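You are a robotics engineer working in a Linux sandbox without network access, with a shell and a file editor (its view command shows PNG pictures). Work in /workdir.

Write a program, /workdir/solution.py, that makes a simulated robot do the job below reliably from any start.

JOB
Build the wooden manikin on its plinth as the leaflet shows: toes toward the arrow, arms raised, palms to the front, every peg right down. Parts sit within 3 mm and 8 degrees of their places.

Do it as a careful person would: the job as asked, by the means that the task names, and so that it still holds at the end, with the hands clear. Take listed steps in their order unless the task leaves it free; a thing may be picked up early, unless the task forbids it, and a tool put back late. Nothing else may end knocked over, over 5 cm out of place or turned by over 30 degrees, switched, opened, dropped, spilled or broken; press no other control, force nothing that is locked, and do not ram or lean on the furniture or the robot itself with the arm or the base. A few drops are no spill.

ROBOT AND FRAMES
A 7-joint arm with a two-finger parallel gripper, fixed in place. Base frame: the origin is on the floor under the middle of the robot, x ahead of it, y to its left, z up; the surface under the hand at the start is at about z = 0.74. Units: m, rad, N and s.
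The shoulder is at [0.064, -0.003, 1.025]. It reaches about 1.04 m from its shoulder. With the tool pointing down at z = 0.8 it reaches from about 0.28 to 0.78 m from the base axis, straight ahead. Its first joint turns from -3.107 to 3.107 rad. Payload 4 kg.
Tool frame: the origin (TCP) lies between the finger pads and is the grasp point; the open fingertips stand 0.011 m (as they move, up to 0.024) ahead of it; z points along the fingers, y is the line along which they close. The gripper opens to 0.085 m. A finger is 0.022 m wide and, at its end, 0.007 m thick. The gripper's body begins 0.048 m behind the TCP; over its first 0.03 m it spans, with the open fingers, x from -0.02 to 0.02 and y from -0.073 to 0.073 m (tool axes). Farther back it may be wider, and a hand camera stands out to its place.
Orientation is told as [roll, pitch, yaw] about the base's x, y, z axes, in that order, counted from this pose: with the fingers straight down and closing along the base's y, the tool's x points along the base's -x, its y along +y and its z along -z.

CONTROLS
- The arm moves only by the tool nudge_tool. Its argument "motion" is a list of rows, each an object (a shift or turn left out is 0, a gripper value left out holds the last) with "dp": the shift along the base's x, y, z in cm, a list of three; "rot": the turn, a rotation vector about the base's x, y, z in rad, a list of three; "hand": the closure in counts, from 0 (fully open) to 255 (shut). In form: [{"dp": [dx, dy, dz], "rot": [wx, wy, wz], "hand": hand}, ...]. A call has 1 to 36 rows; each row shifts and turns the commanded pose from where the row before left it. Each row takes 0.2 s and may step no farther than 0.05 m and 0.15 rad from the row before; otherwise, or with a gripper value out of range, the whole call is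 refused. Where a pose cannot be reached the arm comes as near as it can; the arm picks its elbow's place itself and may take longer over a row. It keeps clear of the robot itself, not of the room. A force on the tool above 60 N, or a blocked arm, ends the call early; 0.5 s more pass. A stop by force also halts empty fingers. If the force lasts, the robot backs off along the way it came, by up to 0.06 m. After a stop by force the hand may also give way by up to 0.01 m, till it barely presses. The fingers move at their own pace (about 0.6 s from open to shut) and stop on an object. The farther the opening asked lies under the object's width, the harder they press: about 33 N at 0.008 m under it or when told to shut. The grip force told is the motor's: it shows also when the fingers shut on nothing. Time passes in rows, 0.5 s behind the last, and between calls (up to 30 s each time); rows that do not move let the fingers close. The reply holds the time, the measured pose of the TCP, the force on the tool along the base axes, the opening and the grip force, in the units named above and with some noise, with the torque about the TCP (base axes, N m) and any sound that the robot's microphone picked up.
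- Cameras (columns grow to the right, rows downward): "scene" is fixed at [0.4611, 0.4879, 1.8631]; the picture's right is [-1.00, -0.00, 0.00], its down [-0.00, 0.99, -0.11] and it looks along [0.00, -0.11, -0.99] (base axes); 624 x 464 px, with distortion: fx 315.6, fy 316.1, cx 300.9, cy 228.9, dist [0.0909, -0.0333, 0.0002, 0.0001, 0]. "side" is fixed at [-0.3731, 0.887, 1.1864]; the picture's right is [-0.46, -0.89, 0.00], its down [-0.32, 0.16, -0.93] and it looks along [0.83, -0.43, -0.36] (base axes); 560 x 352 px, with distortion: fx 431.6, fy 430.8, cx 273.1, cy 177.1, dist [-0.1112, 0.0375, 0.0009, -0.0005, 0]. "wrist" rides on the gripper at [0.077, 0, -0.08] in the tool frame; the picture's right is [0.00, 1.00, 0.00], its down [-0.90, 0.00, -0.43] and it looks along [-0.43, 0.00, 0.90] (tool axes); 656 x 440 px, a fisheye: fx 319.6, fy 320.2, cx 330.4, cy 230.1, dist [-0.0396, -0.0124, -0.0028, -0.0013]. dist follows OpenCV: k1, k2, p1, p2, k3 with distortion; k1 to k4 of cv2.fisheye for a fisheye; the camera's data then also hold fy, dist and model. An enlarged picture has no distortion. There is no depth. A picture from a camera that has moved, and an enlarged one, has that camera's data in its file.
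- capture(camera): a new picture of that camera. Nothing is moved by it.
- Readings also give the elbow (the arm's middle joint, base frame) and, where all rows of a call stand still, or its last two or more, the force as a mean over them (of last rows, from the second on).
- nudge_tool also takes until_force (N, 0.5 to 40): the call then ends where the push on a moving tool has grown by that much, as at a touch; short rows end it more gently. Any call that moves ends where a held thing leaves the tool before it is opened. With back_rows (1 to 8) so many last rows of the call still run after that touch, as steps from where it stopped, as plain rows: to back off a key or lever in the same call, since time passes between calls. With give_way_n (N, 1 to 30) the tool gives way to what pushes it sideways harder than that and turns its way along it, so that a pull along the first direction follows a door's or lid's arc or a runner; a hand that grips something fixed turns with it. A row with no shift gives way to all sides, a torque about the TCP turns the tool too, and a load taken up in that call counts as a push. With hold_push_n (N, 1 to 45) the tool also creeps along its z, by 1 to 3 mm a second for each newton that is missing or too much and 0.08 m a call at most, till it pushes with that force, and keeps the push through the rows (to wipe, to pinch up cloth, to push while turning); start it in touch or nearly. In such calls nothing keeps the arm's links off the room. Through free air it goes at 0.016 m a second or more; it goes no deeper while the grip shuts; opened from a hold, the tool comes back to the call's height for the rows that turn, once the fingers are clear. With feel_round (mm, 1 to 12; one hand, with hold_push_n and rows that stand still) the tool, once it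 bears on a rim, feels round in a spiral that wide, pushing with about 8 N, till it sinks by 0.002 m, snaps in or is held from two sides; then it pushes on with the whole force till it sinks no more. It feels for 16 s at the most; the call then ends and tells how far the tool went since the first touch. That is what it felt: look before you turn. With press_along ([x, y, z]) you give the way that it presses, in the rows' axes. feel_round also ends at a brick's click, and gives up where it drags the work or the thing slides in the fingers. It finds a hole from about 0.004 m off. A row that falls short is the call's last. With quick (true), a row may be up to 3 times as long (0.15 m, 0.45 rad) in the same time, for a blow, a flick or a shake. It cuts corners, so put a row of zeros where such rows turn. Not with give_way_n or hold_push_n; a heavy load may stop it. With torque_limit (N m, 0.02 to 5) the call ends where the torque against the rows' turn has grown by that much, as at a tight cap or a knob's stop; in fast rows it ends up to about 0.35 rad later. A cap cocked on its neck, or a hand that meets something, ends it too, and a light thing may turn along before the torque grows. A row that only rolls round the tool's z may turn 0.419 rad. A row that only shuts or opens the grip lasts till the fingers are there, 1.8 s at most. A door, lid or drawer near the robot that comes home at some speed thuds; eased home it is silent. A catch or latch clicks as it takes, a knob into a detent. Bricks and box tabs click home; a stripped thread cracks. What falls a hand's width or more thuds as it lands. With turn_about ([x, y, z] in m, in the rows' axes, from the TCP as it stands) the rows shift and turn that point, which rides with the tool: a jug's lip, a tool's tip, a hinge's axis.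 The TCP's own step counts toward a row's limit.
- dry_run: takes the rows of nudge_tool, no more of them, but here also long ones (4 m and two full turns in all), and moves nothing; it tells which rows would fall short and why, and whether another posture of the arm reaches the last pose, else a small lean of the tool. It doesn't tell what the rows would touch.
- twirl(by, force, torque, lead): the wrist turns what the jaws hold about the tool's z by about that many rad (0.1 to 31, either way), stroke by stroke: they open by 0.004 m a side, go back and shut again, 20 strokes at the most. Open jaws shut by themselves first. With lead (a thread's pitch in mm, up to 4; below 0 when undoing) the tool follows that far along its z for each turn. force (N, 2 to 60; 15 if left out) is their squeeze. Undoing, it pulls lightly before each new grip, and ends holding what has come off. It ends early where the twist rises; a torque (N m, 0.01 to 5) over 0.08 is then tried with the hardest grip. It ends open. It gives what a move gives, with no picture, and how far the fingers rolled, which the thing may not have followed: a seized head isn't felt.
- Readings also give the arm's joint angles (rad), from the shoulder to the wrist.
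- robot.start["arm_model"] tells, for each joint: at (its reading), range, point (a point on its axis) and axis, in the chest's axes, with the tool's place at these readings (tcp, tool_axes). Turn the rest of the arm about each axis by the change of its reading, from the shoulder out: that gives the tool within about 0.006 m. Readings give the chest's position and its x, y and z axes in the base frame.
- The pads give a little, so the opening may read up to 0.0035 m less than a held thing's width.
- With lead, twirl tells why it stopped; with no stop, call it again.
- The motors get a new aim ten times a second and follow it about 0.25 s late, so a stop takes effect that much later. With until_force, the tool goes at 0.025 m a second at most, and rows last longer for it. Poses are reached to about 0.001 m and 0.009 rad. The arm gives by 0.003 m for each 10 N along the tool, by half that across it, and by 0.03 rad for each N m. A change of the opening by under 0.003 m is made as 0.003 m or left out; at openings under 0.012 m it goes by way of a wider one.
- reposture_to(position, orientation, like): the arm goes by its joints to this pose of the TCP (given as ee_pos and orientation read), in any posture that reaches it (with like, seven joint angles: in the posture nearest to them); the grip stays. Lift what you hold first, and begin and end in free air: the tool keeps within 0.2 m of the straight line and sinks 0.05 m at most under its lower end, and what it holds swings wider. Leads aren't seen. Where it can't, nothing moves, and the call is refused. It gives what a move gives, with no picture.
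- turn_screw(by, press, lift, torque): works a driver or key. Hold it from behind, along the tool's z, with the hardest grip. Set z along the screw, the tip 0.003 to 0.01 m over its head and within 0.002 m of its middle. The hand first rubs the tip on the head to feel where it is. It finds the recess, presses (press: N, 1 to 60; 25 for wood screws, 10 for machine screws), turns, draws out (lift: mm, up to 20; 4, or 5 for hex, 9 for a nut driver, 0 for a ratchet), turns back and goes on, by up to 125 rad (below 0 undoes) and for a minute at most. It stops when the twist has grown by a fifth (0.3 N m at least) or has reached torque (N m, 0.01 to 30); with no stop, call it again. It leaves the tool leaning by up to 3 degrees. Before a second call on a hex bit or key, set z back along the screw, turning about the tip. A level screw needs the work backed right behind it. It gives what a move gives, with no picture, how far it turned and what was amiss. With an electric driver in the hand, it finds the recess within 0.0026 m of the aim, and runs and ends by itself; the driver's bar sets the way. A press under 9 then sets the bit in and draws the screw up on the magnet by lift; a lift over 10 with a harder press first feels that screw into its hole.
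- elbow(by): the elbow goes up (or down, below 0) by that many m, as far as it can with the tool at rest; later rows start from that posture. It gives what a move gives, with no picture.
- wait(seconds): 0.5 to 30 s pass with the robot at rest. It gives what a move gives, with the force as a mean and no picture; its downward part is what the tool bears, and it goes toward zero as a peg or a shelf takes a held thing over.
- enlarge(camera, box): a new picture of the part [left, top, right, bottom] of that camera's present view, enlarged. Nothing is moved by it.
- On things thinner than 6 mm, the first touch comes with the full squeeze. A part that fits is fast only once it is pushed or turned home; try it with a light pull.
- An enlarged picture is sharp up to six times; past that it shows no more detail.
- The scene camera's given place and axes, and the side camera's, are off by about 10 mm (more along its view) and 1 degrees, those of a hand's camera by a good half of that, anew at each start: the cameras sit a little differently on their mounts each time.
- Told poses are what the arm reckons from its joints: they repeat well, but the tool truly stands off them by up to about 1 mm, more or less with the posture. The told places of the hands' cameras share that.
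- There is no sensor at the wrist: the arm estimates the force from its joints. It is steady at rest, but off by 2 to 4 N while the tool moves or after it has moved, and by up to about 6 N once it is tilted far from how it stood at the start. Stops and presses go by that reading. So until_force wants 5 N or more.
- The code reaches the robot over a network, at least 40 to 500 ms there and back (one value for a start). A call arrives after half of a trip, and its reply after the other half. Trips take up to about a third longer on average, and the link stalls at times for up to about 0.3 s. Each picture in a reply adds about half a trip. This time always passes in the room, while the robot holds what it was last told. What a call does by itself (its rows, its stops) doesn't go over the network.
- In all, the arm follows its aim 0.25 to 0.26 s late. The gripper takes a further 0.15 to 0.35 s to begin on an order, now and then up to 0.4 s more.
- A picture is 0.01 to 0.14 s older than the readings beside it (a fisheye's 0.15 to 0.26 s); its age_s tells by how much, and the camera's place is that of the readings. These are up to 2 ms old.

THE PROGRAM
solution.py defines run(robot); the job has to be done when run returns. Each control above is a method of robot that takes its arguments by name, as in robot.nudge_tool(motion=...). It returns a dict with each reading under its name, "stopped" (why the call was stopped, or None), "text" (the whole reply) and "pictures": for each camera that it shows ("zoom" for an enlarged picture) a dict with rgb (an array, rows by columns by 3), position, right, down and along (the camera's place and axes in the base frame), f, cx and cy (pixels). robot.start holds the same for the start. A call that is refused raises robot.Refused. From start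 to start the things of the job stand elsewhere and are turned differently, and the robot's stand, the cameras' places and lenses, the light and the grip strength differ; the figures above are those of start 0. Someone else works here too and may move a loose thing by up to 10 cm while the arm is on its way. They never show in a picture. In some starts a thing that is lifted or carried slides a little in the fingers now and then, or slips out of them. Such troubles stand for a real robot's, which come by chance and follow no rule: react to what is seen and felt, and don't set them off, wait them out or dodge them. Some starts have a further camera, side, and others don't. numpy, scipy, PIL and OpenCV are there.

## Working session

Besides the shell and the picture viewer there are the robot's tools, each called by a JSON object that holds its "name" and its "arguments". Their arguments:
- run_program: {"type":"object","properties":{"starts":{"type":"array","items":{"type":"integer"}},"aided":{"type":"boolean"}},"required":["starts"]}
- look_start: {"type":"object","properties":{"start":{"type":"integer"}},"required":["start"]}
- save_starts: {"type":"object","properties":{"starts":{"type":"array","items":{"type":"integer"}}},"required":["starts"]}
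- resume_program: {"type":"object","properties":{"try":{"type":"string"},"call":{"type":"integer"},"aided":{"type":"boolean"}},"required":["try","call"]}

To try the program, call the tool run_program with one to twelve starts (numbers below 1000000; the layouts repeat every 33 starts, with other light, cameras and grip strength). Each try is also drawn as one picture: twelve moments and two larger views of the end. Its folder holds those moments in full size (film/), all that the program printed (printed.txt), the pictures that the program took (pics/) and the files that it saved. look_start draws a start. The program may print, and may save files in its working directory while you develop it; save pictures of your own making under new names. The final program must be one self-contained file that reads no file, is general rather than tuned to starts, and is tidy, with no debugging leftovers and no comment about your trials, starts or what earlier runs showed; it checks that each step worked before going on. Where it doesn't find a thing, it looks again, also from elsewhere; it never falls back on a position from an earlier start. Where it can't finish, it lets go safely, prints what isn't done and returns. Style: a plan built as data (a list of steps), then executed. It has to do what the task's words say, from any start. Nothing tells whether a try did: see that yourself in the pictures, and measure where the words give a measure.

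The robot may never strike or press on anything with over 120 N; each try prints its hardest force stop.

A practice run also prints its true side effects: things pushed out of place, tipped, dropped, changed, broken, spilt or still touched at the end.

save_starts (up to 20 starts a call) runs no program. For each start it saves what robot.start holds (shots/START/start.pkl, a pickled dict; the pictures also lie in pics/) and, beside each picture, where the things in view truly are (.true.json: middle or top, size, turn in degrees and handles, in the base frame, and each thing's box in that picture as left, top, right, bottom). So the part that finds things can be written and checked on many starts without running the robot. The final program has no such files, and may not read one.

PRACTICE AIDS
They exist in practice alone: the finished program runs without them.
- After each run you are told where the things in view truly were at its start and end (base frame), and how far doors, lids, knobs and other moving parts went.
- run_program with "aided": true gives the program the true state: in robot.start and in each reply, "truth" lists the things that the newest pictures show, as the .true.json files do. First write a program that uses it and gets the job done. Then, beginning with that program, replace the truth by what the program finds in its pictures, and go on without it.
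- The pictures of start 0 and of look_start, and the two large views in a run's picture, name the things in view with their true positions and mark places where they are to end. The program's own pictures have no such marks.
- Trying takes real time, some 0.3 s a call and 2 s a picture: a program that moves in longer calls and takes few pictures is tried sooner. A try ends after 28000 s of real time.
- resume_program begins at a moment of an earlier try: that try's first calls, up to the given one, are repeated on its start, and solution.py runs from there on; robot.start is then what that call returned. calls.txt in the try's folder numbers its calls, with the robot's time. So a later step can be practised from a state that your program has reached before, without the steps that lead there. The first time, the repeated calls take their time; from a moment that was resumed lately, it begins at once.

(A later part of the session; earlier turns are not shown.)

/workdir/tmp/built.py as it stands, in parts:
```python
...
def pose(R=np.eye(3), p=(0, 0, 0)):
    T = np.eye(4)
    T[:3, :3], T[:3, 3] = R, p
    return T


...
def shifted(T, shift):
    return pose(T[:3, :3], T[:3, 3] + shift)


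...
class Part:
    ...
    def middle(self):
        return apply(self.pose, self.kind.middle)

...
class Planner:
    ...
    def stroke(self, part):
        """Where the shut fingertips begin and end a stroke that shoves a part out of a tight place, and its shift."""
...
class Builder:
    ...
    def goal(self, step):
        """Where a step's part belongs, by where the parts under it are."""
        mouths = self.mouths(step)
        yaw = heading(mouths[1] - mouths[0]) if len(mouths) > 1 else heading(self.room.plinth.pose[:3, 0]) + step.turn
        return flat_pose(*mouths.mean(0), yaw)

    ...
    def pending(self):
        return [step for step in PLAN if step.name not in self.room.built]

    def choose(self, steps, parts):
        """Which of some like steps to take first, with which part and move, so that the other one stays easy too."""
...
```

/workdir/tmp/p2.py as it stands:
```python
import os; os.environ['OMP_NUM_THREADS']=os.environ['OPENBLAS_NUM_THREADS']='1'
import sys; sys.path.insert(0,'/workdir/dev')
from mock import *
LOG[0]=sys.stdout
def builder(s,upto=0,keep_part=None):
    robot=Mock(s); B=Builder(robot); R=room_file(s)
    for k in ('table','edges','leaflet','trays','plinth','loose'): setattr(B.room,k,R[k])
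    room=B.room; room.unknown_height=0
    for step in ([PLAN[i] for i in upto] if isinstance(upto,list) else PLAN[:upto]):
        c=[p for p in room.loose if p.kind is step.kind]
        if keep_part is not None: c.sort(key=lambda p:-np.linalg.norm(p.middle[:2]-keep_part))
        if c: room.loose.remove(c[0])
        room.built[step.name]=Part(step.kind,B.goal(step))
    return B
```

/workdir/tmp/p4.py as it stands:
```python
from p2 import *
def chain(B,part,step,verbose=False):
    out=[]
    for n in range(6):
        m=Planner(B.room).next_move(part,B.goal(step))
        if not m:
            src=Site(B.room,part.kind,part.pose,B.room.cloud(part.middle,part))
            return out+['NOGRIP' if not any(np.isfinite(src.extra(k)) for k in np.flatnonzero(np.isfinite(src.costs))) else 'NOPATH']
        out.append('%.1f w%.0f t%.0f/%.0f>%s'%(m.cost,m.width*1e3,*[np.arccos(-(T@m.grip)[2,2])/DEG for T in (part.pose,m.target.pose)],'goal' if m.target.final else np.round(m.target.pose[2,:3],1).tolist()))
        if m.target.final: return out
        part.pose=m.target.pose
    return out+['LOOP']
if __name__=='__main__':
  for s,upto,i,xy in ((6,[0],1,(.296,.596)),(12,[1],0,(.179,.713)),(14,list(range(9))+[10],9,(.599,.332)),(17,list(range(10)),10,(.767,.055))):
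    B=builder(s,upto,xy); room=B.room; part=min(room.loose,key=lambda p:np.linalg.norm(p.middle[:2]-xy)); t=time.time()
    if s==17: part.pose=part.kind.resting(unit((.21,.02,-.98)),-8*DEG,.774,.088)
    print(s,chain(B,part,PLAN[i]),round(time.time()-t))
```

```bash
cd /workdir/tmp; cat > q8.py <<'EOF'
from p4 import *
for s in map(int,sys.argv[1:]):
    B=builder(s,0); room=B.room; out=[]; t=time.time()
    for n in range(40):
        if not B.pending(): break
        steps=[st for st in B.pending() if st.kind is B.pending()[0].kind]; parts=[p for p in room.loose if p.kind is steps[0].kind]
        if not parts: out.append('missing '+steps[0].name); room.built[steps[0].name]=Part(steps[0].kind,B.goal(steps[0])); continue
        step,part,m=B.choose(steps,parts)
        if not m:
            try: a,b,sh=Planner(room).stroke(part); part.pose=shifted(part.pose,sh); out.append('SHOVE %s r%.2f'%(step.name,np.hypot(*part.middle[:2])))
            except Trouble: out.append('NONE %s r%.2f'%(step.name,np.hypot(*part.middle[:2]))); room.loose.remove(part); room.built[step.name]=Part(step.kind,B.goal(step))
        elif m.target.final:
            room.loose.remove(part); room.built[step.name]=Part(step.kind,B.goal(step))
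            if m.cost>2.5: out.append('%s %.1f'%(step.kind.name,m.cost))
        else: part.pose=m.target.pose; out.append('%s>%.0f'%(step.kind.name,np.arccos(m.target.pose[2,2])/DEG))
    print(s,'%.0fs'%(time.time()-t),', '.join(out),flush=True)
EOF
(python3 q8.py 0 1 3 4 6 9 12 14 15 > c1.txt &); python3 q8.py 17 18 21 22 24 30 31 32; sleep 15; cat c1.txt
```

```text
17 19s hips>96, hips>0
18 9s 
21 32s foot>90, foot 3.6
22 16s forearm>91
24 9s hand>0
30 34s foot>90, foot 3.3, thigh 2.7, forearm>90, SHOVE left hand r0.89, hand>92, hand>0, hand 3.0
31 36s foot>17, foot>90, foot 3.6, chest 2.5
32 21s thigh>87, hips>95, hips>0
0 16s 
1 13s 
3 43s thigh 2.9
4 21s 
6 15s foot>56
9 18s thigh>87
12 49s foot>91, foot 4.1, thigh 2.8
```

```bash
cd /workdir/tmp; cat u2.py | head -30; grep -n "last_seen\|def \|^class " ../dev/mock.py | head -50; (python3 u2.py 22 d 1 > m1.txt 2>&1 &); python3 u.py 24 > m2.txt 2>&1; sleep 45; for f in m1.txt m2.txt; do grep 'IK\|HIT\|TROUBLE\|END\|RIM\|Error\|shove' $f | cut -c1-140 | head -20; tail -3 $f | cut -c1-200; done
```

```text
import os; os.environ['OMP_NUM_THREADS']=os.environ['OPENBLAS_NUM_THREADS']='1'
import sys; sys.path.insert(0,'/workdir/dev')
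from mock import *
cv2.setNumThreads(1)
LOG[0]=sys.stdout
robot=Mock(int(sys.argv[1])); mode=sys.argv[2]; rng=np.random.default_rng(int(sys.argv[3]) if len(sys.argv)>3 else 0)
last=[robot.tool[:3,3].copy()]; done=[0]
def free(m,p):
    pts=np.vstack([o.skin[::5] for o in m.parts if o is not p]+m.clouds)
    return cKDTree(pts[:,:2]).query(p.skin[::5,:2])[0].min()>.004 and (p.skin[:,:2]@m.edges[:,:2].T+m.edges[:,2]).max()<-.01
def figure(m):
    P=m.parts[0]; return [p for p in m.parts if np.linalg.norm((p.middle-P.middle)[:2])<.1 and (p is P or p.skin[:,2].min()>TABLE+.008) and (not m.held or p is not m.held[0])]
def hook(m):
    d=np.linalg.norm(m.tool[:3,3]-last[0]); last[0]=m.tool[:3,3].copy()
    if m.held and d>.01 and m.seat(m.held[0])[0] is None:
        p=m.held[0]
        if 's' in mode and rng.random()<.2:
            a=rng.uniform(-14,14); sh=rng.normal(0,1.5,3)*(1,0,1)
            m.held=(p,moved(m.held[1],np.r_[0,a*DEG,0,sh*MM],Z*.012)); p.pose=m.tool@m.held[1]; m.event('SLIDE',p.kind.name,round(a),sh)
        if 'd' in mode and rng.random()<.05:
            c=p.middle
            for k in range(500):
                p.pose=p.kind.resting(p.kind.rests[-1],rng.uniform(0,7),*(c[:2]+rng.normal(0,.02+k*.001,2)))
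                if free(m,p): break
            m.held=None; m.opening=0; m.event('DROP',p.kind.name,p.middle)
    if not m.held and d>.1 and m.t>300:
        if 'm' in mode and rng.random()<.1:
            ps=[p for p in m.parts if not any(p is q for q in figure(m))]
            if ps:
                p=ps[rng.integers(len(ps))]; c=p.middle; old=p.pose
3:def room_file(s):
5:class Mock:
7:    def __init__(self,s,seed=0):
28:    def reply(self,stopped=None,force=(0,0,0)):
33:    def event(self,*a):
35:    def seat(self,p):
43:    def check(self):
54:    def grip(self,w):
70:    def nudge_tool(self,motion,until_force=None,**k):
93:    def wait(self,seconds): self.t+=seconds; return self.reply()
94:    def reposture_to(self,**k): self.aim=self.tool.copy(); return self.reply()
95:    def render(self,lens,rays):
121:    def capture(self,camera): return {'pictures':{'wrist':self.render(self.lens,self.rays)}}
122:    def enlarge(self,camera,box):
 354 TROUBLE the shin slipped out of the fingers
 542 TROUBLE the thigh slipped out of the fingers
 542    MOCK HIT thigh -2.8
 714 TROUBLE the hips slipped out of the fingers
 741 TROUBLE the hips is not in its place
1292 END [] cpu 339
290 657 [(354, 'DROP', 'shin'), (542, 'DROP', 'thigh'), (542, 'HIT', 'thigh'), (714, 'DROP', 'hips'), (1099, 'put', 'forearm')]
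The manikin is built.
1292 END [] cpu 339
290 657 [(354, 'DROP', 'shin'), (542, 'DROP', 'thigh'), (542, 'HIT', 'thigh'), (714, 'DROP', 'hips'), (1099, 'put', 'forearm')]
 546 TROUBLE the place of the hips is not seen where it was
 621 TROUBLE the place of the hips is not seen where it was
1197 END [] cpu 318
The manikin is built.
1197 END [] cpu 318
273 625 [(558, 'put', 'hips', np.float64(0.0), 0), (634, 'put', 'hips', np.float64(-0.0), 0), (1039, 'put', 'hand', np.float64(0.1), 0)]
```

```bash
cd /workdir && cat dev/src/*.py dev/devhead.py > solution.py && wc -l dev/src/*.py dev/devhead.py && python3 -c "import ast;ast.parse(open('solution.py').read())" && grep -n "TROUBLE\|END\|HIT\|not seen" tmp/m2.txt | head
```

```text
   136 dev/src/00_head.py
   209 dev/src/10_models.py
   395 dev/src/20_vision.py
   385 dev/src/30_arm.py
   413 dev/src/35_finding.py
   249 dev/src/40_plan.py
   467 dev/src/50_job.py
    29 dev/devhead.py
  2283 total
214:Trouble: the place of the hips is not seen where it was
215: 546 TROUBLE the place of the hips is not seen where it was
240:Trouble: the place of the hips is not seen where it was
241: 621 TROUBLE the place of the hips is not seen where it was
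507:1197 END [] cpu 318
```

```bash
cd /workdir && cat dev/src/00_head.py dev/src/10_models.py dev/devhead.py
```

```text
"""Builds the wooden manikin on its plinth, in the leaflet's order.

The hand camera is calibrated on the plinth, and every part is found by fitting its outline to
enlarged pictures. Each step of PLAN takes one part, measures it in the fingers, pushes its peg
home and looks whether it sits. Lengths are in metres, except in the part drawings (millimetres).
Poses are 4 x 4 matrices in the base frame.
"""
import copy
import itertools
from collections import Counter
from dataclasses import dataclass
from functools import cached_property, lru_cache

import cv2
import numpy as np
from scipy import ndimage
from scipy.spatial import ConvexHull, cKDTree
from scipy.spatial.transform import Rotation

MM = 0.001
DEG = np.pi / 180
X, Y, Z = np.eye(3)
DOWN = np.diag([-1.0, 1.0, -1.0])


class Trouble(Exception):
    """A step did not work, and may be tried again."""


class TimeUp(Exception):
    """The work has taken so long that it is given up."""


# ---------------------------------------------------------------- geometry

def unit(v):
    v = np.asarray(v, float)
    return v / np.linalg.norm(v, axis=-1, keepdims=True)


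def turn(vector):
    return cv2.Rodrigues(np.asarray(vector, float))[0]


def turn_vector(R):
    return Rotation.from_matrix(R).as_rotvec()


def pose(R=np.eye(3), p=(0, 0, 0)):
    T = np.eye(4)
    T[:3, :3], T[:3, 3] = R, p
    return T


def flat_pose(x, y, z, yaw=0.0):
    return pose(turn(Z * yaw), (x, y, z))


def inverse(T):
    return pose(T[:3, :3].T, -T[:3, :3].T @ T[:3, 3])


def apply(T, points):
    return np.asarray(points) @ T[:3, :3].T + T[:3, 3]


def shifted(T, shift):
    return pose(T[:3, :3], T[:3, 3] + shift)


def moved(T, step, pivot):
    """A pose turned about a pivot by a step's first half, and shifted by its second."""
    R = turn(step[:3])
    return pose(R @ T[:3, :3], R @ (T[:3, 3] - pivot) + pivot + step[3:])


def difference(A, B):
    """The turn vector and the shift that lead from pose B to pose A."""
    return turn_vector(A[:3, :3] @ B[:3, :3].T), A[:3, 3] - B[:3, 3]


def tipped_up(direction):
    """The shortest turn that takes a direction to the vertical."""
    direction = unit(direction)
    axis = np.cross(direction, Z)
    sine = np.linalg.norm(axis)
    return turn((axis / sine if sine > 1e-9 else X) * np.arctan2(sine, direction[2]))


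def heading(v):
    return float(np.arctan2(v[1], v[0]))


def wrapped(angle, period=2 * np.pi):
    return (angle + period / 2) % period - period / 2


def thinned(points, cell):
    """One of the points from each cell of a grid."""
    keys = np.round(points / cell).astype(np.int64) @ 100000 ** np.arange(points.shape[1])
    return points[np.unique(keys, return_index=True)[1]]


def box_corners(low, high):
    return np.array(list(itertools.product(*zip(low, high))), float)


def skin(corners, cell):
    """Points all over the convex hull of some corners."""
    points = [corners]
    for a, b, c in corners[ConvexHull(corners).simplices]:
        n = int(max(np.linalg.norm([b - a, c - a, c - b], axis=1)) / cell * 1.5) + 1
        i, j = np.triu_indices(n + 1)
        points.append(a + np.outer(i, b - a) / n + np.outer(j - i, c - a) / n)
    return thinned(np.vstack(points), cell)


def faces(corners):
    """The planes (normal, offset) that bound the convex hull of some corners."""
    planes = ConvexHull(corners).equations
    return planes[np.unique(np.round(planes * (300, 300, 300, 20000)), axis=0, return_index=True)[1]]


def beyond(planes, points):
    """How far points lie outside a convex solid; less than the truth off its edges."""
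    return (points @ planes[:, :3].T + planes[:, 3]).max(-1)


def crosses(planes, eye, points):
    """Whether the line of sight to each point runs through a convex solid."""
    start = planes[:, :3] @ eye + planes[:, 3]
    rate = (points - eye) @ planes[:, :3].T + 1e-12
    share = -start / rate
    enter = np.where(rate < 0, share, 0).max(1)
    return enter < np.where(rate > 0, share, 1).min(1).clip(None, 1)


# ---------------------------------------------------------------- the parts
# A part's origin is the root of its peg, z runs up the figure and the figure faces -y.

TABLE = 0.74
TRAY_HEIGHT = 17.5 * MM
PLINTH_HEIGHT = 20 * MM
PEG = 10.5 * MM
LEAFLET = np.array([(x, y, z) for y in (-0.22, 0.22) for x, z in ((-0.008, 0), (0.15, 0.25), (0.24, 0.25), (0.24, 0))])
MOUTH, BORE, CHAMFER = 3.75 * MM, 2.95 * MM, 0.8 * MM


def turned(rings, squash=1.0):
    """A turned piece from (height, radius) pairs; squash flattens it from front to back."""
    a = np.arange(32) * np.pi / 16
    return np.vstack([np.c_[r * np.cos(a), r * squash * np.sin(a), np.full(32, z)] for z, r in rings])


def ball(x, z, radius, top):
    a = np.linspace(-1.5, np.arcsin((top - z) / radius), 13)
    return turned(zip(z + radius * np.sin(a), radius * np.cos(a))) + X * x


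def peg(x=0):
    return np.vstack([box_corners((x - 3, -3, -10.1), (x + 3, 3, 0)),
                      box_corners((x - 2.6, -2.6, -10.5), (x + 2.6, 2.6, -10.1))])


def shoe(sections, bevel=1.8):
    """A bevelled block from (y, half width at the sole, half width at the top, height) sections."""
    points = []
    for i, (y, sole, top, height) in enumerate(sections):
        inward = -1 if i == 0 else 1 if i == len(sections) - 1 else 0
        for width, z, up in ((sole, 0, 1), (top, height, -1)):
            for a, b, c in bevel * np.array([(0, 1, 1), (1, 1, 0), (1, 0, 1), (.3, 1, .3), (.42, .42, .42)]):
                points += [(side * (width - a), y + inward * b, z + up * c) for side in (-1, 1)]
    return np.array(points)


def steady_ups(pieces):
    """The directions that can point up when a body of convex pieces rests on a flat top."""
    hulls = [ConvexHull(piece) for piece in pieces]
    weight = np.average([skin(piece, 3 * MM).mean(0) for piece in pieces], 0, [hull.volume for hull in hulls])
    hull = ConvexHull(np.vstack(pieces))
    spokes, normals = hull.points[hull.simplices] - weight, hull.equations[:, :3]
    sides = np.einsum('ijk,ik->ij', np.cross(spokes, np.roll(spokes, 1, 1)), normals)
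    return -normals[(sides > -1e-9).all(1) | (sides < 1e-9).all(1)]


@dataclass(eq=False)
class Kind:
    name: str
    pieces: list      # convex pieces
    sockets: list     # the middle of each socket's mouth
    ways: int         # in how many turns about z it looks the same
    rests: list       # directions that point up when it lies or stands on a flat top
    grips: list       # (point, closing line, cost)

    def __post_init__(self):
        self.pieces = [np.asarray(piece, float) * MM for piece in self.pieces]
        self.sockets = [np.array(socket, float) * MM for socket in self.sockets]
        self.grips = [(np.array(point) * MM, unit(line), cost) for point, line, cost in self.grips]
        self.corners = np.vstack(self.pieces)
        self.middle = (self.corners.min(0) + self.corners.max(0)) / 2
        self.skin = np.vstack([skin(piece, 2.5 * MM) for piece in self.pieces])
        self.sparse_skin = thinned(self.skin, 7 * MM)
        self.faces = [faces(piece) for piece in self.pieces]
        self.radius = np.linalg.norm(self.corners - self.middle, axis=1).max()
        self.turns = [flat_pose(0, 0, 0, 2 * np.pi * k / self.ways) for k in range(self.ways)]
        self.steady = steady_ups(self.pieces)
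        self.lies = [self.steady[np.argmax(self.steady @ up)] for up in self.rests]
        self.rests = thinned(np.array([T[:3, :3] @ up for up in self.lies for T in self.turns]), 0.3)

    def resting(self, up, yaw, x=0.0, y=0.0):
        """Its pose on the table with a direction of its own pointing up, and its middle over a place."""
        R = turn(Z * yaw) @ tipped_up(up)
        return pose(R, (*((x, y) - (R @ self.middle)[:2]), TABLE - (self.corners @ R[2]).min()))


def all_round(point, cost, axis=Z):
    """Grips across a round piece, closing from any side."""
    return [(point, turn(unit(axis) * a) @ Y, cost) for a in np.arange(12) * np.pi / 12]


END_TO_END = ((0, 0, 10), Z, 1.0)

TRAYS = [Kind(name, [box_corners((-x / 2, -y / 2, -TRAY_HEIGHT / MM), (x / 2, y / 2, 0))], [], 2, [Z], [])
         for name, x, y in (('long tray', 250, 150), ('short tray', 230, 150), ('small tray', 110, 50))]
PLINTH = Kind('plinth', [box_corners((-70, -52.5, -20), (70, 52.5, 0))],
              [(-17, 7.5, 0), (17, 7.5, 0)], 1, [Z], [])
ARROW = np.array([(-12, -38, 0), (12, -38, 0), (0, -50, 0)]) * MM
FOOT = Kind('foot',
            [shoe([(11, 7, 6.7, 14.3), (-8.1, 8.2, 7.8, 14.4), (-28.1, 10.2, 9.7, 8.7), (-40.2, 6.5, 6.2, 5.8)]),
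             ball(0, 21.2, 8, 26), peg()],
            [(0, 0, 26)], 1, [(0, .28, .96), X, -X, (0, -.83, .56), -Y],
            [((0, -2, 8), X, 0), ((0, -27, 4.5), X, 0.6), ((0, 0, 3.5), Y, 0.8), END_TO_END,
             ((0, -18, 6), (0, -.14, 1), 0.8), ((0, -27, 4.5), (0, -.13, 1), 0.8), *all_round((0, 0, 21.2), 0.6)])
SHIN = Kind('shin', [turned([(0, 6.25), (16, 8.45), (37.8, 9.05), (53, 7.2)]), ball(0, 58.7, 9.05, 64), peg()],
            [(0, 0, 64)], 4, [Z, X], [*all_round((0, 0, 37.8), 0), *all_round((0, 0, 58.7), 0.8), END_TO_END])
THIGH = Kind('thigh', [turned([(0, 7.85), (16.4, 11.05), (39.1, 12.2), (54.5, 9.8)]), ball(0, 59.7, 10.5, 66), peg()],
             [(0, 0, 66)], 4, [Z, X], [*all_round((0, 0, 39.1), 0), *all_round((0, 0, 59.7), 0.8), END_TO_END])
HIPS = Kind('hips',
            [turned([(0, 26.1), (6.4, 29.4), (19.7, 27.5), (23.8, 26.1), (36.5, 19.1)], .62),
             ball(0, 39, 15, 48), peg(-17), peg(17)],
            [(0, 0, 48)], 2, [Z, Y], [((0, 0, 8), Y, 0), ((0, 0, 8), X, 0.5), *all_round((0, 0, 39), 0.9)])
CHEST = Kind('chest',
             [turned([(0, 16), (8, 21), (27.4, 27.3), (36.5, 28.3), (41.4, 27), (46.6, 20.1)], .64),
              ball(0, 53.3, 8, 58), ball(-35, 43.6, 9, 49), ball(35, 43.6, 9, 49), peg()],
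             [(0, 0, 58), (-35, 0, 49), (35, 0, 49)], 2, [Z, (0, 1, .21)],
             [((0, 0, 35), Y, 0), ((0, 0, 31), X, 0.6), END_TO_END, *all_round((0, 0, 53.3), 1.1)])
HEAD = Kind('head',
            [turned([(5.6, 5.9), (14.3, 12.2), (17.4, 13.8), (29.7, 16.5), (34.1, 16.7), (42.2, 13.9),
                     (45.4, 12.05), (48.1, 8.75), (50.6, 2.5)]), turned([(0, 6.2), (6.6, 6.2)]), peg()],
            [], 4, [Z, (1, 0, .25)], [*all_round((0, 0, 32.5), 0), END_TO_END])
UPPER_ARM = Kind('upper arm',
                 [turned([(0, 7.25), (13, 8.2), (29.2, 7.15), (41.2, 5.85)]) @ turn(Y * 75.5 * DEG).T + (5.55, 0, 9.55),
                  turned([(0, 6.8), (5.9, 9.1), (9.5, 9), (14.4, 7.75), (17.9, 3.35), (18.3, .5)]),
                  ball(52, 23.7, 8, 28.5), peg()],
                 [(52, 0, 28.5)], 1,
                 [(-.45, 0, .89), *((x, side * y, z) for x, y, z in ((-.13, .93, .34), Y, (.2, .6, -.8)) for side in (1, -1))],
                 [((0, 0, 7.5), Y, 0), ((0, 0, 8), (52, 0, 15.7), 1.0), ((0, 0, 8), Z, 1.2),
                  *all_round((19, 0, 13), 0.3, (4, 0, 1)), *all_round((52, 0, 23.7), 1.5)])
FOREARM = Kind('forearm', [turned([(0, 6.45), (10.6, 7.7), (24.6, 7.55), (34.5, 6.1)]), ball(0, 41.5, 7.5, 46), peg()],
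               [(0, 0, 46)], 4, [Z, X], [*all_round((0, 0, 24.6), 0), *all_round((0, 0, 41.5), 0.8), END_TO_END])
HAND = Kind('hand', [turned([(0, 7.5), (12.1, 10.8), (24.6, 10.05), (28.2, 9.1), (36, 4.05)], .55), peg()],
            [], 2, [Z, Y],
            [((0, 0, 19), Y, 0), ((0, 0, 17), X, 0.3), END_TO_END, *(((0, 0, 17), (1, y, 0), 0.5) for y in (-.15, .15))])
KINDS = (FOOT, SHIN, THIGH, HIPS, CHEST, HEAD, UPPER_ARM, FOREARM, HAND)


@dataclass(eq=False)
class Part:
    kind: Kind
    pose: np.ndarray

    @property
    def middle(self):
        return apply(self.pose, self.kind.middle)

    @property
    def pieces(self):
        return [apply(self.pose, piece) for piece in self.kind.pieces]

    @property
    def skin(self):
        return apply(self.pose, self.kind.skin)


# ---------------------------------------------------------------- the gripper, in the tool's frame

FULL_OPENING = 0.085
PAD_LENGTH, PAD_WIDTH = 37.5 * MM, 22 * MM


def fingertip(opening):
    """How far the fingertips stand ahead of the TCP."""
    return np.sqrt(0.0575 ** 2 - (opening / 2 - 0.0055) ** 2) - 0.033


@lru_cache(maxsize=None)
def gripper_shape(opening_mm):
    w, tip = opening_mm / 2, fingertip(opening_mm * MM) / MM
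    swing = np.arcsin((42.5 - 5.5) / 57.5) - np.arcsin((w - 5.5) / 57.5) - 0.13
    hinge = np.array([30.6 + 31.8 * np.cos(swing), -83 + 31.8 * np.sin(swing)])
    outlines = [(11, [(w, tip), (w + 7.5, tip), (w + 14.5, tip - 25), (w + 14.5, tip - 38), (w, tip - 38)]),
                (13.5, [(w + 2, tip - 37), (w + 16, tip - 33), (w + 32, tip - 47), (w + 2, tip - 50)]),
                (20, [(w + 2, tip - 40), (w + 32, tip - 47), hinge + (7, 0), (37, -95), (7, -80)])]
    pieces = [np.array([(x, side * y, z) for x in (-half, half) for y, z in outline])
              for half, outline in outlines for side in (-1, 1)]
    pieces += [box_corners((-31, -25, -95), (31, 25, -60)),
               turned([(-85, 39), (-140, 39), (-155, 46), (-310, 46)])[::4] * (1.05, 1.05, 1),
               box_corners((-58, -18, -114), (0, 18, -74)),
               box_corners((0, -45, -165), (73, 45, -135)),
               np.vstack([box_corners((64, -14, -108), (100, 14, -83)), box_corners((30, -8, -125), (40, 8, -100))])]
    pieces = [piece * MM for piece in pieces]
    return pieces, [faces(piece) for piece in pieces]


def gripper(opening):
    """The convex pieces of the fingers, the body and the camera, and their faces."""
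    return gripper_shape(round(opening / MM * 2) / 2)


class Shape:
    """The gripper and what it holds, as convex pieces that each keep a margin around them."""

    MARGINS = np.array([0, 0, 1, 1, 3, 3, 3, 8, 8, 8, 8]) * MM

    def __init__(self, opening, held=None):
        pieces, planes = gripper(opening)
        margins = list(self.MARGINS)
        if held:
            box = apply(held.pose, box_corners(held.kind.corners.min(0), held.kind.corners.max(0)))
            pieces, planes, margins = pieces + [box], planes + [faces(box)], margins + [0]
        self.planes = np.vstack([p - (0, 0, 0, margin) for p, margin in zip(planes, margins)])
        self.starts = np.cumsum([0] + [len(p) for p in planes[:-1]])
        self.corners = np.vstack(pieces)
        self.margins = np.repeat(margins, [len(piece) for piece in pieces])
        self.low, self.high = self.corners.min(0) - 0.04, self.corners.max(0) + 0.04

    def lowest(self, tools):
        """The height of its lowest point at some tool poses."""
        return (tools[..., 2, :3] @ self.corners.T - self.margins).min(-1) + tools[..., 2, 3]

    def gap(self, points):
        """Its distance from some points in the tool's frame, up to 0.04 m."""
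        points = points[((points > self.low) & (points < self.high)).all(1)]
        sides = self.planes[:, :3] @ points.T + self.planes[:, 3:]
        return np.maximum.reduceat(sides, self.starts).min(initial=0.04)
import sys as _sys, pickle as _pickle, time as _time
_LOG = [None]
_CLOCK = [None]
def log(*a):
    np.set_printoptions(precision=2, suppress=True, linewidth=200)
    t = '%4.0f' % _CLOCK[0].reply['t'] if _CLOCK[0] else ''
    if _LOG[0]: print(t, *a, file=_LOG[0], flush=True)
_KEPT = []
def _pack(x):
    if isinstance(x, View):
        return ('View', dict(x.lens), cv2.imencode('.jpg', x.raw, [1, 97])[1], vars(x.posture), x.errors)
    if isinstance(x, Part): return ('Part', x.kind.name, x.pose)
    if isinstance(x, dict): return {k: _pack(v) for k, v in x.items()}
    if isinstance(x, (list, tuple)): return [_pack(y) for y in x]
    return x
def unpack(x):
    if isinstance(x, tuple) and x[0] == 'View':
        p = Posture.__new__(Posture)
        if len(x) == 6: vars(p).update(told=x[3], opening=x[4], motions=np.zeros((6, 5))); e = np.r_[turn_vector(x[5][:3, :3]), x[5][:3, 3], np.zeros(5)]
        else: vars(p).update(x[3]); e = x[4]
        return View(dict(x[1], rgb=cv2.imdecode(x[2], 1)), p, e)
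    if isinstance(x, tuple): return Part(next(k for k in (PLINTH, *KINDS, *TRAYS) if k.name == x[1]), x[2])
    if isinstance(x, dict): return {k: unpack(v) for k, v in x.items()}
    if isinstance(x, list): return [unpack(y) for y in x]
    return x
def keep(name, x):
    if _LOG[0] is None or _LOG[0] is _sys.stdout: return
    _KEPT.append(name)
    _pickle.dump(_pack(x), open('k%03d_%s.pkl' % (len(_KEPT), name), 'wb'))
```

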